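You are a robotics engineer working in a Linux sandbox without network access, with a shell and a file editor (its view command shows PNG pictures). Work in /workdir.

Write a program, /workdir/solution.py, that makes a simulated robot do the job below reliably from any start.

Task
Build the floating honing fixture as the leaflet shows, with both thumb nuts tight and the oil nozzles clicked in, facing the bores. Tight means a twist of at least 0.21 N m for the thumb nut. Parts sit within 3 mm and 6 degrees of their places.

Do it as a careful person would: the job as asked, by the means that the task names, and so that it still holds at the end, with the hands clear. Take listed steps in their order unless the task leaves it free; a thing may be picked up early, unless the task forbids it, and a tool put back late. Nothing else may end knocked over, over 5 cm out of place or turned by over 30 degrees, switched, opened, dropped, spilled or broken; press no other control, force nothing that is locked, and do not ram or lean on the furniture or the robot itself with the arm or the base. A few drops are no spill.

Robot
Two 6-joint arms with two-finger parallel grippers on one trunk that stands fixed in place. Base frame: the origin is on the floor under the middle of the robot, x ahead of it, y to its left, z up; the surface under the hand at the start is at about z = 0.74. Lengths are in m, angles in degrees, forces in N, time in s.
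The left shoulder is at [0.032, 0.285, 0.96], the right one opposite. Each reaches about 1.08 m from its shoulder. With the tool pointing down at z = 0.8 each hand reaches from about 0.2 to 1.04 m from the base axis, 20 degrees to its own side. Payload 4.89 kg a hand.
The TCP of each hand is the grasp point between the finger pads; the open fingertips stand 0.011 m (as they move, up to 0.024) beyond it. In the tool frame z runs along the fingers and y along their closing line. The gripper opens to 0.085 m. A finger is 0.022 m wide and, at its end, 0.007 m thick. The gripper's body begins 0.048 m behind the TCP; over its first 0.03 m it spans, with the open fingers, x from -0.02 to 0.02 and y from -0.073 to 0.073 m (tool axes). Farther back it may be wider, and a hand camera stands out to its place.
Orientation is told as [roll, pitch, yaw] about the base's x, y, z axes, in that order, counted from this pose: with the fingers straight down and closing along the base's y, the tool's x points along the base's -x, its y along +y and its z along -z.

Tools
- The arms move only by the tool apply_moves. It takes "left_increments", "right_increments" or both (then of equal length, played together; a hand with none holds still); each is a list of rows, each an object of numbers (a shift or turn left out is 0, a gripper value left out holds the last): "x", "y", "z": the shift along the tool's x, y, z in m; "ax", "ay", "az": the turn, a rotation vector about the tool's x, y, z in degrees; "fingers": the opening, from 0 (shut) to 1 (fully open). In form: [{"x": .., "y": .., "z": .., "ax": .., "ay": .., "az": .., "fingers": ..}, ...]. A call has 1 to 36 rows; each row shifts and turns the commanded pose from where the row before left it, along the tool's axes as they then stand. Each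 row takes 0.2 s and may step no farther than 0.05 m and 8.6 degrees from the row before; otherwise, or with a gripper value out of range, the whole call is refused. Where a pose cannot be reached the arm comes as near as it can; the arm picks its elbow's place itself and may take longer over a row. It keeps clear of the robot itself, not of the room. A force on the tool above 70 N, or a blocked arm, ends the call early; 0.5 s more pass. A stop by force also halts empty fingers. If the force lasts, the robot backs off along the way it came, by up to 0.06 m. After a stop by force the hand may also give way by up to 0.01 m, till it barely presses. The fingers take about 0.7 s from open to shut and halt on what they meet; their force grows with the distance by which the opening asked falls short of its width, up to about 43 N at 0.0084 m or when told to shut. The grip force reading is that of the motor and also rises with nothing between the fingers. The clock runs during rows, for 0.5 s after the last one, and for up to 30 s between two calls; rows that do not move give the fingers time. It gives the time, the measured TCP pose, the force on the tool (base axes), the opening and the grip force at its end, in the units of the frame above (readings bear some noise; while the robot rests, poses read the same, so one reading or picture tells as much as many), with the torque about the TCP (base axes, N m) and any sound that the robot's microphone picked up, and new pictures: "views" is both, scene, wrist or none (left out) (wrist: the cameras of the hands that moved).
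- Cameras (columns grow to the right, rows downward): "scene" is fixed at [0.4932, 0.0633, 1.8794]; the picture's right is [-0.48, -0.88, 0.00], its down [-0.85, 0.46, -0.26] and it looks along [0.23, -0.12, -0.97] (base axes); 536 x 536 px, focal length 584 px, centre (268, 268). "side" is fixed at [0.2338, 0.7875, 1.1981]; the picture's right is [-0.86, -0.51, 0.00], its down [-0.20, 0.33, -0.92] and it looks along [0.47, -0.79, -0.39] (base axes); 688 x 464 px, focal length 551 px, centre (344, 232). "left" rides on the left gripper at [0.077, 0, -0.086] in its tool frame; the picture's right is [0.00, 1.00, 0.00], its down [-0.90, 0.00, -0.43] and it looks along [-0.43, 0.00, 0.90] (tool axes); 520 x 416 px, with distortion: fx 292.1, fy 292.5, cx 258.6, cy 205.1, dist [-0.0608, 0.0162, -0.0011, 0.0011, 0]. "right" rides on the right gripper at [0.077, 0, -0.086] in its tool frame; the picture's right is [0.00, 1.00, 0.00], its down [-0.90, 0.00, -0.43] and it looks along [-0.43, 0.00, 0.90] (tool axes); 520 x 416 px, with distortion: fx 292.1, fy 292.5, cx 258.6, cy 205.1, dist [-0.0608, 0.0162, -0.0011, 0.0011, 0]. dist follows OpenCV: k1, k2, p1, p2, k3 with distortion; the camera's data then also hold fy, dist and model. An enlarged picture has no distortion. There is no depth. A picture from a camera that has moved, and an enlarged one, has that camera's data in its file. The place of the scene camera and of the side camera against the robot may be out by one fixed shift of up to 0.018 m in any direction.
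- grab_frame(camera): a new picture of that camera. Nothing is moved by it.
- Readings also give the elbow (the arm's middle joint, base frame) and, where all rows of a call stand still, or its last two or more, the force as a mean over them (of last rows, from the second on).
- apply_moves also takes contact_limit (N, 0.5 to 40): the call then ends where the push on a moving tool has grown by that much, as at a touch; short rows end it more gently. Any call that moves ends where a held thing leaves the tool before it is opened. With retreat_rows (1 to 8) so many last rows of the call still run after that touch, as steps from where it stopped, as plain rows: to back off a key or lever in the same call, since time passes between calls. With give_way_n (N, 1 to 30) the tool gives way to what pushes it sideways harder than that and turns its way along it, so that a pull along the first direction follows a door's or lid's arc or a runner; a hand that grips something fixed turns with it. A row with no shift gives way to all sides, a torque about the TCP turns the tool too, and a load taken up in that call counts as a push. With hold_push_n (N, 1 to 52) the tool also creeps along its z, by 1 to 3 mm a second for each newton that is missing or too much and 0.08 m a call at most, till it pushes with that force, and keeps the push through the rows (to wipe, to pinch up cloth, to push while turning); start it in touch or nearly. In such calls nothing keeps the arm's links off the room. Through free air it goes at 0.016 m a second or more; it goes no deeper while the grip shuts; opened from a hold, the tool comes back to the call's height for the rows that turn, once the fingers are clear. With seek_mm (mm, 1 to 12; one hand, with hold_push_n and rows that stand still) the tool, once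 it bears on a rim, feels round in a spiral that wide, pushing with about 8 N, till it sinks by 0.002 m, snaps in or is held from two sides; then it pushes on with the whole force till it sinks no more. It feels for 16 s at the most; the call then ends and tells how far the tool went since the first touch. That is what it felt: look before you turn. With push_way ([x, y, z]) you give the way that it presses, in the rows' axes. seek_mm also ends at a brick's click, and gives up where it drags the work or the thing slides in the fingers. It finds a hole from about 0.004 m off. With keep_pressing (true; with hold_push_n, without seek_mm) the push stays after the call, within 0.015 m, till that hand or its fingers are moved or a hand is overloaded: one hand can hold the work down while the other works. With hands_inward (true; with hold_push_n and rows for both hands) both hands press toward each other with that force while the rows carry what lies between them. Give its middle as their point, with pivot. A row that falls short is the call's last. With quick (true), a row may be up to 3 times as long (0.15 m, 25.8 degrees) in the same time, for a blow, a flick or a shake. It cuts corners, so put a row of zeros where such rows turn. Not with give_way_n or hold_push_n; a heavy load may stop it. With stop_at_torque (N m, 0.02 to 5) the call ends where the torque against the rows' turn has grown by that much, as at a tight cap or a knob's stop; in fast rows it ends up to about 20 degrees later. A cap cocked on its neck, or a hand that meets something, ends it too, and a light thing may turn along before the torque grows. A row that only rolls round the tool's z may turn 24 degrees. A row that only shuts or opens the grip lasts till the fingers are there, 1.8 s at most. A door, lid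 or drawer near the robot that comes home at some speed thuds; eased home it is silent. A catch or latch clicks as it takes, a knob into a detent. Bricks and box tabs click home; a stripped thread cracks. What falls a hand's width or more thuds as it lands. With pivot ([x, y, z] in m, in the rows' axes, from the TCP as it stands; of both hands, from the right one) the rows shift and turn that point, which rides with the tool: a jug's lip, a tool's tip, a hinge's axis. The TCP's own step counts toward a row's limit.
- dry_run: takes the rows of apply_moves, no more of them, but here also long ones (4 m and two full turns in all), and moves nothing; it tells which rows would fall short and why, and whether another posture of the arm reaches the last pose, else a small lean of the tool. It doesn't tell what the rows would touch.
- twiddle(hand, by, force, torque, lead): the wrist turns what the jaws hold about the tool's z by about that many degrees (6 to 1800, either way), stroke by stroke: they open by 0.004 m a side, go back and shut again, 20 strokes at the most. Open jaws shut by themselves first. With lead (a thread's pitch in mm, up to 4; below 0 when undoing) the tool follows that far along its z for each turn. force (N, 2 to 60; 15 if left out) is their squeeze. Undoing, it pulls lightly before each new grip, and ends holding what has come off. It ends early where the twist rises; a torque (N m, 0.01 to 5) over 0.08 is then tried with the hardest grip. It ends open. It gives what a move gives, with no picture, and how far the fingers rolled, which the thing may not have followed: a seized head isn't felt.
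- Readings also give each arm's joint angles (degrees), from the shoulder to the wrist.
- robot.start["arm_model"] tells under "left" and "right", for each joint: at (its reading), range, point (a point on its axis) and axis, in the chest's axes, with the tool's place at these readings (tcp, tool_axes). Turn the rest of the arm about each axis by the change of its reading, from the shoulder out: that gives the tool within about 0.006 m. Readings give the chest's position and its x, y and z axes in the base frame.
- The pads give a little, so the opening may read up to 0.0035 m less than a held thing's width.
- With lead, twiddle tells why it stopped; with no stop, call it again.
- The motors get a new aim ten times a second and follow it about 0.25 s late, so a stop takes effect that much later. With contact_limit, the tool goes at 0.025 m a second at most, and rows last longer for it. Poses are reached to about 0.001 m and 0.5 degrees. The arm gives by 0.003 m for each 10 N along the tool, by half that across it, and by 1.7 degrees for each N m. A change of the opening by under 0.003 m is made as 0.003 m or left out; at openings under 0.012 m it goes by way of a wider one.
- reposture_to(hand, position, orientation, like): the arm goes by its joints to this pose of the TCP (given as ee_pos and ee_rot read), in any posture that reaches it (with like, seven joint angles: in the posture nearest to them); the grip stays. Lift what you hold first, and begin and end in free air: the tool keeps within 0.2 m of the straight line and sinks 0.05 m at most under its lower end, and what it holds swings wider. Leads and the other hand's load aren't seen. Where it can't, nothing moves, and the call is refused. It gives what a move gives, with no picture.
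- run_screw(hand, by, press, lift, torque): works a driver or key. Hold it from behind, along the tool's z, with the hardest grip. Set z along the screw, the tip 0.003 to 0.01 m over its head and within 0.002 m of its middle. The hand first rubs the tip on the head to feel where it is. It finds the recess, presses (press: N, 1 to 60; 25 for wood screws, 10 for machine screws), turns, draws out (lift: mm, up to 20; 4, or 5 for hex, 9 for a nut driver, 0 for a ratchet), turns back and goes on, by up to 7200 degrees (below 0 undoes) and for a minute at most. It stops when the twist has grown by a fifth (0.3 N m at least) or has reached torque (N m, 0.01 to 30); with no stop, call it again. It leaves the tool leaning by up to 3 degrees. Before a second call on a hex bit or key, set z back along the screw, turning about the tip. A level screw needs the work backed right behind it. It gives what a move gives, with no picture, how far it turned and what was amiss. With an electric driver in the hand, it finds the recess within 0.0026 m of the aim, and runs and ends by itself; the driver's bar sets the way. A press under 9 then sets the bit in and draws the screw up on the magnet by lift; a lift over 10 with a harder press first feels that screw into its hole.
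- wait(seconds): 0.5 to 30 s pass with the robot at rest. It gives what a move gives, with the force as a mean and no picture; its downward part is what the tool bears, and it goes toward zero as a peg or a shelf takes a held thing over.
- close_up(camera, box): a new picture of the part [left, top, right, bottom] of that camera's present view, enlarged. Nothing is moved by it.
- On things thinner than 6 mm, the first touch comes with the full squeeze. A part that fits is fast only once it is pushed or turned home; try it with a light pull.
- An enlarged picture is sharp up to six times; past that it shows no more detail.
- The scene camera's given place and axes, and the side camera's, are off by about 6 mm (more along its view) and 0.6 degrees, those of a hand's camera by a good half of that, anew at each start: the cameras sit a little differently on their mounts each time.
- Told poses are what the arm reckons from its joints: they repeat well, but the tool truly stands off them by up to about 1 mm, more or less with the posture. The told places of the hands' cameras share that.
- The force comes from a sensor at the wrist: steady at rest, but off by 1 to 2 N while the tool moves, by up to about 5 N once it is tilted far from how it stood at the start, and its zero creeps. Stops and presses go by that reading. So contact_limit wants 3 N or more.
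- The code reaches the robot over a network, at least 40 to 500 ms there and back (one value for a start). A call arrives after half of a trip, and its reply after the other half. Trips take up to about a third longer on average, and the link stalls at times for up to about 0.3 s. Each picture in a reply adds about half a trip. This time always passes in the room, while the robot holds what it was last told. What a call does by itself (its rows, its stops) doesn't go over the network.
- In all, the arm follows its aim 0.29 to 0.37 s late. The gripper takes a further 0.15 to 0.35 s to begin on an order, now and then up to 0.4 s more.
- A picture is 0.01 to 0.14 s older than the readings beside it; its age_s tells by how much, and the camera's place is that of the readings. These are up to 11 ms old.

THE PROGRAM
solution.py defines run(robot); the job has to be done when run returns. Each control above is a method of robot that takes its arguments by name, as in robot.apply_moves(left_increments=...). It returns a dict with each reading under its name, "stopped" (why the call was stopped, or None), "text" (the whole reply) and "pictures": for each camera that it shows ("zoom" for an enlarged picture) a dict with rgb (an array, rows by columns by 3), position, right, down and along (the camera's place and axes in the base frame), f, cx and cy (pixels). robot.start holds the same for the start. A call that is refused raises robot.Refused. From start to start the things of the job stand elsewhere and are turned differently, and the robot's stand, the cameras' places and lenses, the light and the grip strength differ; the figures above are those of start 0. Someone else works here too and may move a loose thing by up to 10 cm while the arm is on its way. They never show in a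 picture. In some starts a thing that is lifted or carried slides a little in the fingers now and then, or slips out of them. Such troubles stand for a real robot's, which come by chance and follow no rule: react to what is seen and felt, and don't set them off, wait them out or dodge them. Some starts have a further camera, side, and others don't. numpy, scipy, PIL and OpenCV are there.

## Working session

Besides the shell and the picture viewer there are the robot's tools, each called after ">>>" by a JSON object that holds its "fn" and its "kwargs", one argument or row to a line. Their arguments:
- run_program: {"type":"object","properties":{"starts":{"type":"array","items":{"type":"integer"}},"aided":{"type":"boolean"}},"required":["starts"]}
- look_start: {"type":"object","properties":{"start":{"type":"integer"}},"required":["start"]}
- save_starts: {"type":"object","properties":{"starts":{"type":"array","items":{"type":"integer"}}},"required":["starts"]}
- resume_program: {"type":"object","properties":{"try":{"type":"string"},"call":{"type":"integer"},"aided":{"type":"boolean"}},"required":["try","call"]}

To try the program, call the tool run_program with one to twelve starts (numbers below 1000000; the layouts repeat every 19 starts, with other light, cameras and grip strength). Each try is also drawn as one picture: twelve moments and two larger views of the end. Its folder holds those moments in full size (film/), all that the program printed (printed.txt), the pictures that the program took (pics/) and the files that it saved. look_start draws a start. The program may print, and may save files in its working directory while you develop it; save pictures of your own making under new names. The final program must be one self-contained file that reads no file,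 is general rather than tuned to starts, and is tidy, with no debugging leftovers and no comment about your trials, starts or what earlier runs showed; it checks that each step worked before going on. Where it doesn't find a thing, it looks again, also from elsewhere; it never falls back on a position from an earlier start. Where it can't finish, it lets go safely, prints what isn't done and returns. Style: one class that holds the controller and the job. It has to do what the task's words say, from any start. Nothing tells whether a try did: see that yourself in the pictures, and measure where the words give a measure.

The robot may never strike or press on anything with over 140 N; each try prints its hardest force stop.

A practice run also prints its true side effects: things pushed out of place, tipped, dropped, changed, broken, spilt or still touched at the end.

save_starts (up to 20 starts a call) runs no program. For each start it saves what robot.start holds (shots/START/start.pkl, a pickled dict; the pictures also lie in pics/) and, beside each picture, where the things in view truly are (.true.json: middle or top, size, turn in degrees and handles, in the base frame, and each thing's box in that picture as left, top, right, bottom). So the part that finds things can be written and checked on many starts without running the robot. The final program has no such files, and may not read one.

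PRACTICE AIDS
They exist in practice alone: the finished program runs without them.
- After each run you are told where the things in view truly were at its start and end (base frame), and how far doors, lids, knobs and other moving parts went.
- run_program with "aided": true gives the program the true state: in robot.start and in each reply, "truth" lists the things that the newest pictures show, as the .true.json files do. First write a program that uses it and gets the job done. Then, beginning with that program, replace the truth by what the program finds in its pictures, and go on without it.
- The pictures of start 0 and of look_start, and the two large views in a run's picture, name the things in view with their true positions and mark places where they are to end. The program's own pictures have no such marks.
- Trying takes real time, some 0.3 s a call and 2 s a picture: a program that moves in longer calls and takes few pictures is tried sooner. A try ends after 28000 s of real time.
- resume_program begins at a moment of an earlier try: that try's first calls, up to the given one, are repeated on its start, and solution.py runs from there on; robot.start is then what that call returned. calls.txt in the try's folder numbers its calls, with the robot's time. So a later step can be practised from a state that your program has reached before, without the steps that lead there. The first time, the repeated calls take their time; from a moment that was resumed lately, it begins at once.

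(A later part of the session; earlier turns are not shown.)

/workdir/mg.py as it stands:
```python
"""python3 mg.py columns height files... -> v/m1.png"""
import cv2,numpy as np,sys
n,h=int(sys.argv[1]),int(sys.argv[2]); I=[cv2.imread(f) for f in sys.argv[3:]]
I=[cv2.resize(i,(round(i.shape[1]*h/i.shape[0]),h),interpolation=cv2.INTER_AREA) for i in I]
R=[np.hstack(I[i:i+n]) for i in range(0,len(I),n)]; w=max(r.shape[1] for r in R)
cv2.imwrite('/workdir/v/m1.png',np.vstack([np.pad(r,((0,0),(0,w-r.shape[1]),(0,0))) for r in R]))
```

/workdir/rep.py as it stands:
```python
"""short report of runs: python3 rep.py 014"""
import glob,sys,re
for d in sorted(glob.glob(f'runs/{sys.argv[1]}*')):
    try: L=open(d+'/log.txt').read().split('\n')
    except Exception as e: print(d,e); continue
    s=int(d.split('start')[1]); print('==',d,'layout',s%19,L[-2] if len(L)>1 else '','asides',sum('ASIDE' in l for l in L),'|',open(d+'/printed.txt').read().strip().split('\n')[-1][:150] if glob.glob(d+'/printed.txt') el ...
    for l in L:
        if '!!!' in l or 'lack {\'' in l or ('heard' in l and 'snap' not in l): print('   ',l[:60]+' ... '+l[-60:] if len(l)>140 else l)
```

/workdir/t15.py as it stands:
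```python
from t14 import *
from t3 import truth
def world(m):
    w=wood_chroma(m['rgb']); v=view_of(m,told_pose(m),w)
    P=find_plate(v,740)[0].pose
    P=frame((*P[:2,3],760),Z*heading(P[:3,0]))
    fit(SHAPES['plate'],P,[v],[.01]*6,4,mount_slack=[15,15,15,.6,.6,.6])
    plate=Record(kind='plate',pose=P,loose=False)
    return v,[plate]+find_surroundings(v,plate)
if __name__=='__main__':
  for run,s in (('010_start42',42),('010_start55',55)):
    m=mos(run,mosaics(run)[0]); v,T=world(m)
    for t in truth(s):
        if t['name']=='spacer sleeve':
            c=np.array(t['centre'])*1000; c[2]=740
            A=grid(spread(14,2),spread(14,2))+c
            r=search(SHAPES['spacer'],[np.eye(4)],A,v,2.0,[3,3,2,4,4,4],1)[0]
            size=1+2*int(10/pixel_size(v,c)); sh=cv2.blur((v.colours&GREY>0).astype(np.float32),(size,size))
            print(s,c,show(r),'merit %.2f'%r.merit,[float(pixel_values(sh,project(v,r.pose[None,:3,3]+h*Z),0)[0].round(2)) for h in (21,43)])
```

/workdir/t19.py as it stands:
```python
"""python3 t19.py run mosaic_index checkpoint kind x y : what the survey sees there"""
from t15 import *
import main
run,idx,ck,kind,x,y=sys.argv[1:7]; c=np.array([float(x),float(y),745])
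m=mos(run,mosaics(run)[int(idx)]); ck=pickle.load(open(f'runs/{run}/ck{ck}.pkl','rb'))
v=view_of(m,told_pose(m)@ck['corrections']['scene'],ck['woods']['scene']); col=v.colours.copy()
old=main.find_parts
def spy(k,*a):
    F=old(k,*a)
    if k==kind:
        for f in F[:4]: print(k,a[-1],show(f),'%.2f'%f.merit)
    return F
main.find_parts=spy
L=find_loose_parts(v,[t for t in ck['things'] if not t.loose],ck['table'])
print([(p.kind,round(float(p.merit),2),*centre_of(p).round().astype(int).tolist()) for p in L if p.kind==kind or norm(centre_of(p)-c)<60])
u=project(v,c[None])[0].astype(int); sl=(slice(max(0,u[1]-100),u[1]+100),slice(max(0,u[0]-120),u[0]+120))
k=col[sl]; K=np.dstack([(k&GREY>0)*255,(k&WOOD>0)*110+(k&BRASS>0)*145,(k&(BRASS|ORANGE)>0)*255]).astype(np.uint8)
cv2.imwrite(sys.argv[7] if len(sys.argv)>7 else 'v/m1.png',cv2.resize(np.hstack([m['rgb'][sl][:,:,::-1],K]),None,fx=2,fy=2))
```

>>> {"fn": "run_program", "kwargs": {
  "starts": [133,136,141,147,158,161,162,164,165,167,168,170]
}}

```text
start 133: the program ran to its end; ended at 1308 s after 513 calls; force stops 0; side effects: none; picture: runs/023_start133/film.png
truly, at the start (base frame, m): bronze guide sleeve middle [0.854, 0.096, 0.749], turned -132.0 degrees; brass float ring middle [0.663, 0.122, 0.748], turned -61.0 degrees; black nest middle [0.627, 0.392, 0.749], turned -46.0 degrees; raw bushing middle [0.69, -0.112, 0.75], turned 105.0 degrees; spacer sleeve middle [0.624, -0.235, 0.761], turned 49.0 degrees; bronze guide sleeve middle [1.057, 0.229, 0.749], turned 77.0 degrees; brass float ring middle [0.868, 0.217, 0.748], turned -90.0 degrees; black nest middle [0.949, -0.03, 0.749], turned -132.0 degrees; raw bushing middle [0.913, -0.116, 0.75], turned -87.0 degrees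; spacer sleeve middle [0.659, -0.417, 0.761], turned -121.0 degrees; blue clamp bridge middle [0.894, 0.302, 0.756], turned 176.0 degrees; thumb nut middle [0.844, -0.212, 0.75], turned -140.0 degrees; oil nozzle middle [0.704, -0.305, 0.745], turned 70.0 degrees; thumb nut middle [0.878, -0.361, 0.75], turned 1.0 degrees; oil nozzle middle [0.958, -0.202, 0.745], turned 71.0 degrees
truly, at the end (base frame, m): bronze guide sleeve middle [0.81, -0.013, 0.757], turned -131.0 degrees; brass float ring middle [0.81, -0.087, 0.768], turned -90.0 degrees; black nest middle [0.809, -0.013, 0.781], turned 0.0 degrees; raw bushing middle [0.81, -0.087, 0.792], turned 105.0 degrees; spacer sleeve middle [0.81, 0.042, 0.781], turned 49.0 degrees; bronze guide sleeve middle [0.81, -0.087, 0.757], turned 48.0 degrees; brass float ring middle [0.81, -0.013, 0.768], turned -90.0 degrees; black nest middle [0.81, -0.087, 0.781], turned 180.0 degrees; raw bushing middle [0.81, -0.012, 0.792], turned -87.0 degrees; spacer sleeve middle [0.81, -0.141, 0.781], turned -151.0 degrees; blue clamp bridge middle [0.81, -0.05, 0.809], turned 90.0 degrees; thumb nut middle [0.81, 0.042, 0.825], turned -139.0 degrees; oil nozzle middle [0.849, -0.013, 0.796], turned -90.0 degrees; thumb nut middle [0.81, -0.142, 0.825], turned -141.0 degrees; oil nozzle middle [0.849, -0.087, 0.796], turned -89.0 degrees
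Mishap: the nozzle does not go in.
The fixture is built.

start 136: the program ran to its end; ended at 1233 s after 497 calls; force stops 0; side effects: none; picture: runs/023_start136/film.png
truly, at the start (base frame, m): bronze guide sleeve middle [0.663, 0.139, 0.749], turned -151.0 degrees; brass float ring middle [0.866, 0.466, 0.748], turned -125.0 degrees; black nest middle [0.567, 0.173, 0.749], turned -160.0 degrees; raw bushing middle [1.02, -0.225, 0.75], turned -78.0 degrees; spacer sleeve middle [0.762, -0.294, 0.761], turned -109.0 degrees; bronze guide sleeve middle [0.724, 0.457, 0.749], turned 134.0 degrees; brass float ring middle [0.741, 0.267, 0.748], turned 36.0 degrees; black nest middle [1.102, 0.371, 0.749], turned 149.0 degrees; raw bushing middle [0.824, -0.055, 0.75], turned 146.0 degrees; spacer sleeve middle [0.715, -0.039, 0.761], turned -159.0 degrees; blue clamp bridge middle [0.954, 0.041, 0.746], turned 88.0 degrees; thumb nut middle [0.74, 0.054, 0.75], turned -113.0 degrees; oil nozzle middle [0.829, -0.187, 0.745], turned 101.0 degrees; thumb nut middle [0.632, -0.014, 0.75], turned -104.0 degrees; oil nozzle middle [0.652, -0.2, 0.745], turned -111.0 degrees
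truly, at the end (base frame, m): bronze guide sleeve middle [0.81, 0.063, 0.757], turned 164.0 degrees; brass float ring middle [0.81, 0.137, 0.768], turned -90.0 degrees; black nest middle [0.81, 0.137, 0.781], turned 180.0 degrees; raw bushing middle [0.81, 0.063, 0.792], turned -78.0 degrees; spacer sleeve middle [0.81, 0.008, 0.781], turned -62.0 degrees; bronze guide sleeve middle [0.81, 0.137, 0.757], turned 180.0 degrees; brass float ring middle [0.81, 0.063, 0.768], turned -90.0 degrees; black nest middle [0.81, 0.063, 0.781], turned 0.0 degrees; raw bushing middle [0.81, 0.137, 0.792], turned 146.0 degrees; spacer sleeve middle [0.81, 0.192, 0.781], turned 171.0 degrees; blue clamp bridge middle [0.81, 0.1, 0.809], turned 90.0 degrees; thumb nut middle [0.81, 0.008, 0.825], turned -118.0 degrees; oil nozzle middle [0.85, 0.137, 0.796], turned -91.0 degrees; thumb nut middle [0.81, 0.192, 0.825], turned -111.0 degrees; oil nozzle middle [0.848, 0.063, 0.796], turned -91.0 degrees
Mishap: the float ring is not where it was seen.
Mishap: the bridge has slipped out of the left hand.
The fixture is built.

start 141: the program ran to its end; ended at 1159 s after 443 calls; force stops 0; side effects: none; picture: runs/023_start141/film.png
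truly, at the start (base frame, m): bronze guide sleeve middle [0.738, -0.131, 0.749], turned 171.0 degrees; brass float ring middle [0.73, 0.158, 0.748], turned 97.0 degrees; black nest middle [0.686, 0.02, 0.749], turned -107.0 degrees; raw bushing middle [0.918, 0.05, 0.75], turned -170.0 degrees; spacer sleeve middle [0.858, -0.156, 0.761], turned 25.0 degrees; bronze guide sleeve middle [0.927, 0.126, 0.749], turned 126.0 degrees; brass float ring middle [0.784, 0.458, 0.748], turned -29.0 degrees; black nest middle [0.94, 0.421, 0.749], turned -120.0 degrees; raw bushing middle [1.035, -0.302, 0.75], turned 144.0 degrees; spacer sleeve middle [0.728, -0.457, 0.761], turned -141.0 degrees; blue clamp bridge middle [0.756, 0.275, 0.746], turned 28.0 degrees; thumb nut middle [0.759, -0.348, 0.75], turned -157.0 degrees; oil nozzle middle [0.625, -0.158, 0.745], turned 36.0 degrees; thumb nut middle [0.757, -0.266, 0.75], turned 91.0 degrees; oil nozzle middle [0.852, -0.321, 0.745], turned 106.0 degrees
truly, at the end (base frame, m): bronze guide sleeve middle [0.81, -0.037, 0.757], turned -144.0 degrees; brass float ring middle [0.81, 0.037, 0.768], turned 90.0 degrees; black nest middle [0.81, 0.037, 0.781], turned -180.0 degrees; raw bushing middle [0.81, 0.037, 0.792], turned -171.0 degrees; spacer sleeve middle [0.811, 0.092, 0.781], turned 26.0 degrees; bronze guide sleeve middle [0.81, 0.037, 0.757], turned 66.0 degrees; brass float ring middle [0.81, -0.037, 0.768], turned -90.0 degrees; black nest middle [0.81, -0.037, 0.781], turned -180.0 degrees; raw bushing middle [0.81, -0.038, 0.792], turned 144.0 degrees; spacer sleeve middle [0.81, -0.092, 0.781], turned -170.0 degrees; blue clamp bridge middle [0.81, 0.0, 0.809], turned 90.0 degrees; thumb nut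 middle [0.81, 0.092, 0.825], turned -159.0 degrees; oil nozzle middle [0.849, -0.037, 0.796], turned -89.0 degrees; thumb nut middle [0.81, -0.092, 0.825], turned 86.0 degrees; oil nozzle middle [0.849, 0.037, 0.796], turned -90.0 degrees
Mishap: the left hand has missed the guide sleeve.
The fixture is built.

start 147: the program ran to its end; ended at 609 s after 317 calls; force stops 0; side effects: none; picture: runs/023_start147/film.png
truly, at the start (base frame, m): bronze guide sleeve middle [0.687, 0.477, 0.749], turned -61.0 degrees; brass float ring middle [0.662, 0.331, 0.748], turned 34.0 degrees; black nest middle [0.691, 0.124, 0.749], turned 81.0 degrees; raw bushing middle [0.981, 0.035, 0.75], turned -166.0 degrees; spacer sleeve middle [0.876, -0.222, 0.761], turned -153.0 degrees; bronze guide sleeve middle [0.907, 0.058, 0.749], turned -68.0 degrees; brass float ring middle [0.922, 0.13, 0.748], turned 169.0 degrees; black nest middle [1.015, 0.225, 0.749], turned 177.0 degrees; raw bushing middle [0.715, 0.008, 0.75], turned 66.0 degrees; spacer sleeve middle [0.82, -0.164, 0.761], turned -159.0 degrees; blue clamp bridge middle [0.914, 0.411, 0.746], turned -13.0 degrees; thumb nut middle [0.986, -0.11, 0.75], turned -121.0 degrees; oil nozzle middle [0.711, -0.087, 0.745], turned 156.0 degrees; thumb nut middle [0.697, -0.249, 0.75], turned 152.0 degrees; oil nozzle middle [0.947, -0.447, 0.745], turned -100.0 degrees
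truly, at the end (base frame, m): bronze guide sleeve middle [0.81, 0.037, 0.757], turned -20.0 degrees; brass float ring middle [0.662, 0.331, 0.748], turned 34.0 degrees; black nest middle [0.691, 0.124, 0.749], turned 81.0 degrees; raw bushing middle [0.981, 0.035, 0.75], turned -166.0 degrees; spacer sleeve middle [0.876, -0.222, 0.761], turned -153.0 degrees; bronze guide sleeve middle [0.81, -0.037, 0.757], turned -98.0 degrees; brass float ring middle [0.81, 0.037, 0.768], turned 90.0 degrees; black nest middle [1.015, 0.225, 0.749], turned 177.0 degrees; raw bushing middle [0.715, 0.008, 0.75], turned 66.0 degrees; spacer sleeve middle [0.82, -0.164, 0.761], turned -159.0 degrees; blue clamp bridge middle [0.914, 0.411, 0.746], turned -13.0 degrees; thumb nut middle [0.986, -0.11, 0.75], turned -121.0 degrees; oil nozzle middle [0.711, -0.087, 0.745], turned 156.0 degrees; thumb nut middle [0.697, -0.249, 0.75], turned 152.0 degrees; oil nozzle middle [0.947, -0.447, 0.745], turned -100.0 degrees
Mishap: the left hand has missed the guide sleeve.
Mishap: no float ring can be gripped.
Mishap: no float ring can be gripped.
Mishap: no float ring can be gripped.
Mishap: no float ring can be gripped.
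Mishap: no float ring can be gripped.
Mishap: no float ring can be gripped.
Mishap: no float ring can be gripped.
Mishap: no float ring can be gripped.
Mishap: no float ring can be gripped.
Mishap: no float ring can be gripped.
Not fitted: 1 x float ring, 2 x nest, 2 x bushing, 2 x spacer, 1 x bridge, 2 x thumb nut, 2 x nozzle

start 158: the program ran to its end; ended at 1194 s after 476 calls; force stops 0; side effects: none; picture: runs/023_start158/film.png
truly, at the start (base frame, m): bronze guide sleeve middle [0.765, -0.047, 0.749], turned 53.0 degrees; brass float ring middle [0.691, 0.13, 0.748], turned 177.0 degrees; black nest middle [0.861, 0.37, 0.749], turned 169.0 degrees; raw bushing middle [0.649, -0.259, 0.75], turned -36.0 degrees; spacer sleeve middle [0.971, 0.097, 0.761], turned 105.0 degrees; bronze guide sleeve middle [0.967, -0.062, 0.749], turned -167.0 degrees; brass float ring middle [0.826, 0.251, 0.748], turned -112.0 degrees; black nest middle [0.883, 0.479, 0.749], turned 17.0 degrees; raw bushing middle [0.746, -0.259, 0.75], turned 115.0 degrees; spacer sleeve middle [0.96, -0.426, 0.761], turned 59.0 degrees; blue clamp bridge middle [0.778, 0.212, 0.762], turned -148.0 degrees; thumb nut middle [0.852, -0.253, 0.75], turned -126.0 degrees; oil nozzle middle [0.929, -0.139, 0.745], turned 79.0 degrees; thumb nut middle [0.672, -0.125, 0.75], turned 117.0 degrees; oil nozzle middle [0.862, -0.354, 0.745], turned 0.0 degrees
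truly, at the end (base frame, m): bronze guide sleeve middle [0.86, 0.087, 0.757], turned 24.0 degrees; brass float ring middle [0.86, 0.087, 0.768], turned -90.0 degrees; black nest middle [0.86, 0.087, 0.781], turned -180.0 degrees; raw bushing middle [0.86, 0.087, 0.792], turned -36.0 degrees; spacer sleeve middle [0.86, 0.142, 0.781], turned 91.0 degrees; bronze guide sleeve middle [0.86, 0.013, 0.757], turned 148.0 degrees; brass float ring middle [0.86, 0.013, 0.768], turned -90.0 degrees; black nest middle [0.86, 0.014, 0.781], turned 0.0 degrees; raw bushing middle [0.86, 0.013, 0.792], turned 40.0 degrees; spacer sleeve middle [0.861, -0.041, 0.781], turned 30.0 degrees; blue clamp bridge middle [0.86, 0.05, 0.809], turned -90.0 degrees; thumb nut middle [0.86, -0.042, 0.825], turned -162.0 degrees; oil nozzle middle [0.899, 0.013, 0.796], turned -90.0 degrees; thumb nut middle [0.86, 0.142, 0.825], turned 119.0 degrees; oil nozzle middle [0.899, 0.087, 0.796], turned -90.0 degrees
Mishap: the nest has slipped out of the left hand.
The fixture is built.

start 161: the program ran to its end; ended at 1206 s after 449 calls; force stops 1, the hardest at 70 N; side effects: none; picture: runs/023_start161/film.png
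truly, at the start (base frame, m): bronze guide sleeve middle [0.569, 0.149, 0.749], turned 25.0 degrees; brass float ring middle [0.69, 0.472, 0.748], turned 103.0 degrees; black nest middle [0.713, 0.383, 0.749], turned 104.0 degrees; raw bushing middle [0.678, 0.026, 0.75], turned -49.0 degrees; spacer sleeve middle [0.709, -0.446, 0.761], turned 60.0 degrees; bronze guide sleeve middle [0.942, -0.097, 0.749], turned 161.0 degrees; brass float ring middle [0.951, 0.083, 0.748], turned -49.0 degrees; black nest middle [0.864, 0.286, 0.749], turned 131.0 degrees; raw bushing middle [0.657, -0.179, 0.75], turned 159.0 degrees; spacer sleeve middle [0.613, -0.288, 0.761], turned 42.0 degrees; blue clamp bridge middle [0.812, 0.274, 0.746], turned 114.0 degrees; thumb nut middle [0.905, -0.348, 0.75], turned 86.0 degrees; oil nozzle middle [0.879, -0.22, 0.745], turned 148.0 degrees; thumb nut middle [0.797, -0.197, 0.75], turned -99.0 degrees; oil nozzle middle [1.024, -0.259, 0.745], turned 48.0 degrees
truly, at the end (base frame, m): bronze guide sleeve middle [0.81, -0.037, 0.757], turned 40.0 degrees; brass float ring middle [0.81, 0.036, 0.768], turned 90.0 degrees; black nest middle [0.81, 0.036, 0.781], turned -180.0 degrees; raw bushing middle [0.811, -0.037, 0.792], turned -49.0 degrees; spacer sleeve middle [0.811, 0.092, 0.781], turned -16.0 degrees; bronze guide sleeve middle [0.81, 0.037, 0.757], turned -169.0 degrees; brass float ring middle [0.81, -0.037, 0.768], turned -90.0 degrees; black nest middle [0.81, -0.037, 0.781], turned -180.0 degrees; raw bushing middle [0.81, 0.037, 0.792], turned 159.0 degrees; spacer sleeve middle [0.81, -0.092, 0.781], turned 87.0 degrees; blue clamp bridge middle [0.81, 0.0, 0.809], turned 90.0 degrees; thumb nut middle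 [0.81, 0.092, 0.825], turned 79.0 degrees; oil nozzle middle [0.849, 0.037, 0.796], turned -90.0 degrees; thumb nut middle [0.81, -0.092, 0.825], turned -107.0 degrees; oil nozzle middle [0.849, -0.037, 0.796], turned -90.0 degrees
The fixture is built.

start 162: the program ran to its end; ended at 1315 s after 529 calls; force stops 0; side effects: none; picture: runs/023_start162/film.png
truly, at the start (base frame, m): bronze guide sleeve middle [0.98, -0.007, 0.749], turned -123.0 degrees; brass float ring middle [0.62, 0.19, 0.748], turned -31.0 degrees; black nest middle [0.788, 0.326, 0.749], turned -59.0 degrees; raw bushing middle [0.752, -0.235, 0.75], turned 38.0 degrees; spacer sleeve middle [0.824, -0.158, 0.761], turned 70.0 degrees; bronze guide sleeve middle [0.694, -0.094, 0.749], turned 4.0 degrees; brass float ring middle [0.896, 0.327, 0.748], turned 66.0 degrees; black nest middle [0.961, 0.425, 0.749], turned -40.0 degrees; raw bushing middle [1.065, -0.303, 0.75], turned -132.0 degrees; spacer sleeve middle [0.762, -0.135, 0.761], turned -166.0 degrees; blue clamp bridge middle [0.638, 0.171, 0.759], turned -28.0 degrees; thumb nut middle [0.892, -0.417, 0.75], turned -92.0 degrees; oil nozzle middle [0.729, -0.008, 0.745], turned -9.0 degrees; thumb nut middle [0.93, -0.36, 0.75], turned 5.0 degrees; oil nozzle middle [0.883, -0.27, 0.745], turned 44.0 degrees
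truly, at the end (base frame, m): bronze guide sleeve middle [0.81, -0.037, 0.757], turned -48.0 degrees; brass float ring middle [0.81, -0.037, 0.768], turned -90.0 degrees; black nest middle [0.81, 0.036, 0.781], turned 0.0 degrees; raw bushing middle [0.81, -0.037, 0.792], turned 38.0 degrees; spacer sleeve middle [0.809, 0.092, 0.781], turned 27.0 degrees; bronze guide sleeve middle [0.81, 0.037, 0.757], turned -25.0 degrees; brass float ring middle [0.81, 0.036, 0.768], turned 90.0 degrees; black nest middle [0.81, -0.037, 0.781], turned 0.0 degrees; raw bushing middle [0.81, 0.037, 0.792], turned -72.0 degrees; spacer sleeve middle [0.81, -0.092, 0.781], turned -135.0 degrees; blue clamp bridge middle [0.81, 0.0, 0.809], turned -90.0 degrees; thumb nut middle [0.81, -0.092, 0.825], turned -100.0 degrees; oil nozzle middle [0.849, -0.037, 0.796], turned -90.0 degrees; thumb nut middle [0.81, 0.092, 0.825], turned -6.0 degrees; oil nozzle middle [0.849, 0.037, 0.796], turned -90.0 degrees
The fixture is built.

start 164: the program ran to its end; ended at 1251 s after 467 calls; force stops 0; side effects: none; picture: runs/023_start164/film.png
truly, at the start (base frame, m): bronze guide sleeve middle [0.802, 0.421, 0.749], turned 131.0 degrees; brass float ring middle [0.733, 0.115, 0.748], turned 130.0 degrees; black nest middle [0.641, 0.098, 0.749], turned 45.0 degrees; raw bushing middle [0.908, -0.074, 0.75], turned 76.0 degrees; spacer sleeve middle [0.74, -0.202, 0.761], turned 73.0 degrees; bronze guide sleeve middle [0.822, 0.29, 0.749], turned -135.0 degrees; brass float ring middle [0.922, 0.047, 0.748], turned 122.0 degrees; black nest middle [0.697, 0.377, 0.749], turned 155.0 degrees; raw bushing middle [0.627, -0.047, 0.75], turned 108.0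 degrees; spacer sleeve middle [0.884, -0.295, 0.761], turned -91.0 degrees; blue clamp bridge middle [0.987, 0.426, 0.756], turned -156.0 degrees; thumb nut middle [1.055, -0.237, 0.75], turned 96.0 degrees; oil nozzle middle [0.722, 0.044, 0.745], turned 172.0 degrees; thumb nut middle [0.734, -0.088, 0.75], turned -136.0 degrees; oil nozzle middle [0.989, -0.042, 0.745], turned 121.0 degrees
truly, at the end (base frame, m): bronze guide sleeve middle [0.81, 0.013, 0.757], turned 175.0 degrees; brass float ring middle [0.81, 0.087, 0.768], turned 90.0 degrees; black nest middle [0.81, 0.087, 0.781], turned 0.0 degrees; raw bushing middle [0.81, 0.012, 0.792], turned 76.0 degrees; spacer sleeve middle [0.81, -0.042, 0.781], turned 73.0 degrees; bronze guide sleeve middle [0.81, 0.087, 0.757], turned 165.0 degrees; brass float ring middle [0.81, 0.013, 0.768], turned 90.0 degrees; black nest middle [0.81, 0.012, 0.781], turned -180.0 degrees; raw bushing middle [0.81, 0.087, 0.792], turned 108.0 degrees; spacer sleeve middle [0.81, 0.142, 0.781], turned -106.0 degrees; blue clamp bridge middle [0.811, 0.05, 0.809], turned 90.0 degrees; thumb nut middle [0.81, -0.042, 0.825], turned 152.0 degrees; oil nozzle middle [0.849, 0.087, 0.796], turned -91.0 degrees; thumb nut middle [0.81, 0.142, 0.825], turned 66.0 degrees; oil nozzle middle [0.849, 0.013, 0.796], turned -91.0 degrees
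The fixture is built.

start 165: the program ran to its end; ended at 1254 s after 439 calls; force stops 0; side effects: none; picture: runs/023_start165/film.png
truly, at the start (base frame, m): bronze guide sleeve middle [0.724, -0.105, 0.749], turned 29.0 degrees; brass float ring middle [0.934, 0.004, 0.748], turned -65.0 degrees; black nest middle [0.626, 0.283, 0.749], turned 72.0 degrees; raw bushing middle [0.712, -0.403, 0.75], turned -54.0 degrees; spacer sleeve middle [0.845, -0.53, 0.761], turned 102.0 degrees; bronze guide sleeve middle [0.97, -0.116, 0.749], turned 154.0 degrees; brass float ring middle [0.826, 0.406, 0.748], turned 146.0 degrees; black nest middle [0.766, 0.096, 0.749], turned 55.0 degrees; raw bushing middle [0.869, -0.47, 0.75], turned 31.0 degrees; spacer sleeve middle [0.89, -0.211, 0.761], turned -146.0 degrees; blue clamp bridge middle [0.967, 0.124, 0.762], turned -90.0 degrees; thumb nut middle [0.786, -0.546, 0.75], turned 70.0 degrees; oil nozzle middle [0.632, -0.209, 0.745], turned -104.0 degrees; thumb nut middle [0.81, -0.336, 0.75], turned 116.0 degrees; oil nozzle middle [0.949, -0.232, 0.745], turned 14.0 degrees
truly, at the end (base frame, m): bronze guide sleeve middle [0.81, -0.137, 0.757], turned 73.0 degrees; brass float ring middle [0.81, -0.137, 0.768], turned -90.0 degrees; black nest middle [0.81, -0.063, 0.781], turned 0.0 degrees; raw bushing middle [0.81, -0.063, 0.792], turned -54.0 degrees; spacer sleeve middle [0.81, -0.192, 0.781], turned 72.0 degrees; bronze guide sleeve middle [0.81, -0.063, 0.757], turned -161.0 degrees; brass float ring middle [0.81, -0.063, 0.768], turned 90.0 degrees; black nest middle [0.81, -0.137, 0.781], turned 0.0 degrees; raw bushing middle [0.81, -0.137, 0.792], turned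 31.0 degrees; spacer sleeve middle [0.81, -0.007, 0.781], turned -146.0 degrees; blue clamp bridge middle [0.81, -0.1, 0.809], turned -90.0 degrees; thumb nut middle [0.81, -0.008, 0.825], turned 60.0 degrees; oil nozzle middle [0.849, -0.137, 0.796], turned -90.0 degrees; thumb nut middle [0.81, -0.192, 0.825], turned 114.0 degrees; oil nozzle middle [0.849, -0.063, 0.797], turned -89.0 degrees
The fixture is built.

start 167: the program ran to its end; ended at 1394 s after 481 calls; force stops 0; side effects: none; picture: runs/023_start167/film.png
truly, at the start (base frame, m): bronze guide sleeve middle [0.747, 0.165, 0.749], turned 6.0 degrees; brass float ring middle [0.916, -0.009, 0.748], turned 147.0 degrees; black nest middle [0.665, 0.038, 0.749], turned 106.0 degrees; raw bushing middle [0.857, -0.167, 0.75], turned 100.0 degrees; spacer sleeve middle [0.712, -0.304, 0.761], turned 167.0 degrees; bronze guide sleeve middle [0.753, 0.478, 0.749], turned -60.0 degrees; brass float ring middle [0.808, 0.288, 0.748], turned -18.0 degrees; black nest middle [0.697, 0.35, 0.749], turned -173.0 degrees; raw bushing middle [0.758, -0.218, 0.75], turned 80.0 degrees; spacer sleeve middle [0.779, -0.287, 0.761], turned 47.0 degrees; blue clamp bridge middle [0.783, 0.407, 0.752], turned -102.0 degrees; thumb nut middle [0.684, -0.044, 0.75], turned -79.0 degrees; oil nozzle middle [0.738, 0.011, 0.754], turned 164.0 degrees; thumb nut middle [0.707, -0.114, 0.75], turned 179.0 degrees; oil nozzle middle [0.848, -0.432, 0.745], turned 84.0 degrees
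truly, at the end (base frame, m): bronze guide sleeve middle [0.81, 0.037, 0.757], turned -39.0 degrees; brass float ring middle [0.81, -0.036, 0.768], turned 90.0 degrees; black nest middle [0.81, -0.036, 0.781], turned 0.0 degrees; raw bushing middle [0.81, 0.037, 0.792], turned 100.0 degrees; spacer sleeve middle [0.81, 0.091, 0.781], turned 75.0 degrees; bronze guide sleeve middle [0.81, -0.037, 0.757], turned -118.0 degrees; brass float ring middle [0.81, 0.037, 0.768], turned -90.0 degrees; black nest middle [0.81, 0.037, 0.781], turned -180.0 degrees; raw bushing middle [0.81, -0.037, 0.792], turned 81.0 degrees; spacer sleeve middle [0.81, -0.093, 0.781], turned 92.0 degrees; blue clamp bridge middle [0.811, -0.001, 0.809], turned -90.0 degrees; thumb nut middle [0.81, 0.092, 0.825], turned -93.0 degrees; oil nozzle middle [0.849, 0.037, 0.796], turned -91.0 degrees; thumb nut middle [0.81, -0.092, 0.825], turned 173.0 degrees; oil nozzle middle [0.85, -0.036, 0.796], turned -90.0 degrees
Mishap: the nozzle has slipped out of the right hand.
The fixture is built.

start 168: the program ran to its end; ended at 1376 s after 510 calls; force stops 1, the hardest at 70 N; side effects: none; picture: runs/023_start168/film.png
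truly, at the start (base frame, m): bronze guide sleeve middle [0.575, 0.322, 0.749], turned -151.0 degrees; brass float ring middle [0.901, 0.427, 0.748], turned 16.0 degrees; black nest middle [0.604, 0.234, 0.749], turned -89.0 degrees; raw bushing middle [0.824, -0.314, 0.75], turned -82.0 degrees; spacer sleeve middle [0.889, -0.45, 0.761], turned 93.0 degrees; bronze guide sleeve middle [0.688, 0.071, 0.749], turned 18.0 degrees; brass float ring middle [0.796, 0.211, 0.748], turned 114.0 degrees; black nest middle [1.012, 0.385, 0.749], turned -120.0 degrees; raw bushing middle [0.754, -0.185, 0.75], turned -102.0 degrees; spacer sleeve middle [0.996, -0.363, 0.761], turned 42.0 degrees; blue clamp bridge middle [0.9, 0.196, 0.746], turned 102.0 degrees; thumb nut middle [0.715, -0.367, 0.75], turned -48.0 degrees; oil nozzle middle [0.939, -0.098, 0.745], turned 16.0 degrees; thumb nut middle [0.856, -0.154, 0.75], turned -53.0 degrees; oil nozzle middle [0.983, -0.306, 0.745], turned 128.0 degrees
truly, at the end (base frame, m): bronze guide sleeve middle [0.81, 0.037, 0.757], turned 149.0 degrees; brass float ring middle [0.81, -0.037, 0.768], turned -90.0 degrees; black nest middle [0.81, 0.037, 0.781], turned 0.0 degrees; raw bushing middle [0.811, -0.037, 0.792], turned -82.0 degrees; spacer sleeve middle [0.81, -0.092, 0.781], turned 63.0 degrees; bronze guide sleeve middle [0.81, -0.037, 0.757], turned 49.0 degrees; brass float ring middle [0.81, 0.036, 0.768], turned 90.0 degrees; black nest middle [0.811, -0.037, 0.781], turned 180.0 degrees; raw bushing middle [0.811, 0.037, 0.792], turned -102.0 degrees; spacer sleeve middle [0.81, 0.092, 0.781], turned 87.0 degrees; blue clamp bridge middle [0.81, -0.001, 0.809], turned 90.0 degrees; thumb nut middle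 [0.81, -0.092, 0.825], turned -61.0 degrees; oil nozzle middle [0.849, -0.037, 0.796], turned -90.0 degrees; thumb nut middle [0.81, 0.092, 0.825], turned -64.0 degrees; oil nozzle middle [0.849, 0.037, 0.796], turned -91.0 degrees
Mishap: the left hand has missed the nest.
The fixture is built.

start 170: the program ran to its end; ended at 1187 s after 493 calls; force stops 0; side effects: none; picture: runs/023_start170/film.png
truly, at the start (base frame, m): bronze guide sleeve middle [0.688, 0.193, 0.749], turned 85.0 degrees; brass float ring middle [0.982, -0.058, 0.748], turned 89.0 degrees; black nest middle [0.898, 0.37, 0.749], turned 100.0 degrees; raw bushing middle [1.007, -0.332, 0.75], turned -76.0 degrees; spacer sleeve middle [0.769, 0.086, 0.761], turned -53.0 degrees; bronze guide sleeve middle [0.744, 0.021, 0.749], turned 95.0 degrees; brass float ring middle [0.903, 0.154, 0.748], turned -146.0 degrees; black nest middle [0.659, 0.341, 0.749], turned -119.0 degrees; raw bushing middle [0.889, -0.351, 0.75], turned 108.0 degrees; spacer sleeve middle [0.895, -0.122, 0.761], turned -157.0 degrees; blue clamp bridge middle [0.913, 0.143, 0.762], turned -32.0 degrees; thumb nut middle [0.743, -0.113, 0.75], turned 70.0 degrees; oil nozzle middle [0.676, -0.218, 0.745], turned 81.0 degrees; thumb nut middle [0.671, -0.372, 0.75], turned -41.0 degrees; oil nozzle middle [0.945, -0.445, 0.745], turned 117.0 degrees
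truly, at the end (base frame, m): bronze guide sleeve middle [0.81, -0.013, 0.757], turned 24.0 degrees; brass float ring middle [0.81, -0.087, 0.768], turned 90.0 degrees; black nest middle [0.81, -0.087, 0.781], turned 180.0 degrees; raw bushing middle [0.81, -0.013, 0.792], turned -78.0 degrees; spacer sleeve middle [0.81, 0.042, 0.781], turned -83.0 degrees; bronze guide sleeve middle [0.81, -0.087, 0.757], turned 156.0 degrees; brass float ring middle [0.81, -0.013, 0.768], turned -90.0 degrees; black nest middle [0.81, -0.013, 0.781], turned 180.0 degrees; raw bushing middle [0.811, -0.087, 0.792], turned 108.0 degrees; spacer sleeve middle [0.81, -0.141, 0.781], turned -123.0 degrees; blue clamp bridge middle [0.809, -0.05, 0.809], turned -90.0 degrees; thumb nut middle [0.81, 0.042, 0.825], turned 65.0 degrees; oil nozzle middle [0.849, -0.087, 0.796], turned -90.0 degrees; thumb nut middle [0.81, -0.142, 0.825], turned -38.0 degrees; oil nozzle middle [0.849, -0.014, 0.796], turned -89.0 degrees
Mishap: the left hand has missed the guide sleeve.
Mishap: the spacer has slipped out of the right hand.
The fixture is built.
```

```bash
cd /workdir; python3 rep.py 023 | cut -c1-170; sed -n 1,50p runs/023_start147/log.txt | cut -c1-170 | tail -24; ls runs/023_start147/pics | sed -n '1,200p' | grep png | tr '\n' ' ' | cut -c1-900
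```

```text
== runs/023_start133 layout 0 [513 1308s] cpu 85 asides 3 | The fixture is built.
    [433 1159s] !!! the nozzle does not go in
== runs/023_start136 layout 3 [497 1233s] cpu 83 asides 1 | The fixture is built.
    [86 166s] !!! the float ring is not where it was seen
    [297 547s] !!! the bridge has slipped out of the left hand
== runs/023_start141 layout 8 [443 1159s] cpu 77 asides 1 | The fixture is built.
    [73 146s] !!! the left hand has missed the guide sleeve
== runs/023_start147 layout 14 [317 609s] cpu 139 asides 0 | Not fitted: 1 x float ring, 2 x nest, 2 x bushing, 2 x spacer, 1 x bridge, 2 x thumb nut, 2 x nozzle
    [41 86s] lack {'float ring': 1}
    [51 112s] !!! the left hand has missed the guide sleeve
    [64 121s] survey [('guide sleeve', 707, 537, 749, 1.0, 0.62)] lack {'float ring': 1}
    [134 241s] !!! no float ring can be gripped
    [145 251s] survey [] lack {'float ring': 1}
    [154 280s] !!! no float ring can be gripped
    [165 290s] survey [] lack {'float ring': 1}
    [174 320s] !!! no float ring can be gripped
    [185 330s] survey [] lack {'float ring': 1}
    [194 359s] !!! no float ring can be gripped
    [205 370s] survey [] lack {'float ring': 1}
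    [214 402s] !!! no float ring can be gripped
    [225 412s] survey [] lack {'float ring': 1}
    [234 441s] !!! no float ring can be gripped
    [245 451s] survey [] lack {'float ring': 1}
    [255 482s] !!! no float ring can be gripped
    [266 492s] survey [] lack {'float ring': 1}
    [275 521s] !!! no float ring can be gripped
    [286 531s] survey [] lack {'float ring': 1}
    [295 559s] !!! no float ring can be gripped
    [306 569s] survey [] lack {'float ring': 1}
    [315 599s] !!! no float ring can be gripped
== runs/023_start158 layout 6 [476 1194s] cpu 76 asides 2 | The fixture is built.
    [43 88s] lack {'float ring': 1}
    [177 321s] !!! the nest has slipped out of the left hand
== runs/023_start161 layout 9 [449 1206s] cpu 73 asides 3 | The fixture is built.
== runs/023_start162 layout 10 [529 1315s] cpu 86 asides 6 | The fixture is built.
    [41 82s] lack {'float ring': 1}
== runs/023_start164 layout 12 [467 1251s] cpu 76 asides 3 | The fixture is built.
== runs/023_start165 layout 13 [439 1254s] cpu 73 asides 2 | The fixture is built.
== runs/023_start167 layout 15 [481 1394s] cpu 77 asides 1 | The fixture is built.
    [407 1230s] !!! the nozzle has slipped out of the right hand
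== runs/023_start168 layout 16 [510 1376s] cpu 94 asides 4 | The fixture is built.
    [135 265s] !!! the left hand has missed the nest
== runs/023_start170 layout 18 [493 1187s] cpu 84 asides 2 | The fixture is built.
    [42 83s] lack {'float ring': 1}
    [73 136s] !!! the left hand has missed the guide sleeve
    [85 144s] survey [('guide sleeve', 717, 261, 749, 1.0, 0.95)] lack {'float ring': 1}
    [300 511s] !!! the spacer has slipped out of the right hand
[105 191s] SEAT left guide sleeve [-0.6  0.3  0.8] tilt0.1 yaw-0.0 sup=1.01 col=0.96 sig=0.77 mer=0.98
[105 191s] CHECKPOINT 105
[107 195s] inspect left bridge [914.2 412.3 739.7] tilt0.0 yaw77.3 moved [ 4.1  0.6 -9.7] sup=0.84 col=0.99 sig=1.00 mer=0.83
[109 199s] inspect left float ring [922.7 131.1 739.7] tilt0.0 yaw79.1 moved [ 0.6  1.  -0.3] sup=0.88 col=0.98 sig=0.98 mer=0.87
[109 199s] GRASP left float ring (0, 2, 135, 0) cost 4.3 open 68.0
[113 208s] closed 54.0 of 54.0 F [-0.4, -0.6, 0.6] 57.4
[118 214s] hold float ring shift [ 1.1  1.2 -0.9] [ 0.  -0.4 -0. ] sup=0.91 col=0.98 sig=0.96 mer=0.89
[119 214s] plate [0.1 0.5 0. ][-0. -0. -0.] sup=0.86 col=0.94 sig=0.48 mer=0.82
[121 219s] IN float ring off [0.1 0.1 0.6] cost 0.1 [810.9  36.7 781.2] tilt0.5 yaw134.7 F [-1.8, 1.3, 7.1]
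[126 225s] SEAT left float ring [0.3 0.  0.5] tilt0.6 yaw-0.0 sup=0.96 col=0.98 sig=0.94 mer=0.94
[126 225s] CHECKPOINT 126
[129 228s] plan 500.0 right float ring 0 None False
[134 241s] inspect right float ring [ 716.9 -100.4  768.8] tilt75.4 yaw-118.4 moved [-11.2 -19.    0.2] sup=0.54 col=0.92 sig=0.65 mer=0.51
[134 241s] !!! no float ring can be gripped
[145 251s] survey [] lack {'float ring': 1}
[145 251s] CHECKPOINT 145
[147 263s] inspect left bridge [914.  412.3 739.7] tilt0.0 yaw77.3 moved [ 3.9  0.6 -9.6] sup=0.82 col=0.99 sig=1.00 mer=0.82
[149 266s] plan 500.0 right float ring 0 None False
[154 280s] inspect right float ring [ 716.6 -100.4  768.8] tilt75.6 yaw-118.2 moved [-11.7 -18.9   0.3] sup=0.53 col=0.92 sig=0.66 mer=0.50
[154 280s] !!! no float ring can be gripped
[165 290s] survey [] lack {'float ring': 1}
[165 290s] CHECKPOINT 165
[167 301s] inspect left bridge [914.5 412.5 739.7] tilt0.0 yaw77.3 moved [ 4.4  0.8 -9.6] sup=0.82 col=0.99 sig=1.00 mer=0.82
[169 305s] plan 500.0 right float ring 0 None False
000_left.png 000_right.png 000_scene.png 000_side.png 006_zoom.png 007_zoom.png 008_zoom.png 009_zoom.png 010_zoom.png 011_zoom.png 012_zoom.png 013_zoom.png 015_zoom.png 018_zoom.png 020_zoom.png 023_zoom.png 025_zoom.png 038_zoom.png 040_zoom.png 043_zoom.png 045_zoom.png 060_zoom.png 073_zoom.png 074_zoom.png 075_zoom.png 076_zoom.png 077_zoom.png 078_zoom.png 079_zoom.png 080_zoom.png 081_zoom.png 084_zoom.png 094_zoom.png 095_zoom.png 104_zoom.png 107_zoom.png 118_zoom.png 119_zoom.png 129_zoom.png 131_zoom.png 134_zoom.png 144_zoom.png 145_zoom.png 153_zoom.png 156_zoom.png 161_zoom.png 162_zoom.png 166_zoom.png 167_zoom.png 168_zoom.png 169_zoom.png 170_zoom.png 171_zoom.png 172_zoom.png 173_zoom.png 174_zoom.png 176_zoom.png 179_zoom.png 183_zoom.png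 184_zoom.png 188_zoom.png 189_zoom.png 190_zoom.png 191_zoom.png 192_zoom.png 193_zoom.png 194_zoom.png 195_zoom.png 196_zoom.png 1
```

```bash
cd /workdir && python3 t19.py 023_start147 2 145 "float ring" 662 331 v/a.png | cut -c1-150; python3 mg.py 2 380 v/a.png runs/023_start147/pics/156_zoom.png runs/023_start147/pics/153_zoom.png  runs/023_start147/d0134*.jpg
```

```text
float ring standing [804.3   43.5  759.99] tilt 2.9 yaw 0.2 sup 0.21 col 0.67 sight 0.38 0.17
float ring standing [808.53  40.27 759.88] tilt 3.5 yaw 0.1 sup 0.10 col 0.91 sight 0.30 0.09
float ring standing [801.67  40.89 760.25] tilt 3.9 yaw 0.9 sup 0.11 col 0.67 sight 0.41 0.09
float ring standing [816.    40.   759.68] tilt 0.0 yaw 0.0 sup 0.07 col 0.64 sight 0.38 0.05
float ring lying [804.5   44.36 786.17] tilt 87.7 yaw 56.1 sup 0.29 col 0.76 sight 0.40 0.24
float ring lying [814.25  38.16 787.82] tilt 92.2 yaw -124.5 sup 0.28 col 0.76 sight 0.41 0.23
float ring lying [804.34  43.89 774.71] tilt 175.7 yaw -1.6 sup 0.20 col 0.71 sight 0.39 0.16
float ring lying [808.53  40.27 759.88] tilt 3.5 yaw 0.1 sup 0.10 col 0.91 sight 0.30 0.09
float ring leaning [804.5   46.25 767.48] tilt 22.8 yaw 84.9 sup 0.32 col 0.95 sight 0.23 0.31
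float ring leaning [805.97  45.57 767.52] tilt 20.2 yaw 42.6 sup 0.25 col 0.96 sight 0.19 0.24
float ring leaning [808.86  42.   779.24] tilt 152.9 yaw -124.8 sup 0.18 col 0.91 sight 0.35 0.17
float ring leaning [805.43  40.56 780.95] tilt 160.9 yaw -43.5 sup 0.10 col 0.98 sight 0.17 0.10
[]
```

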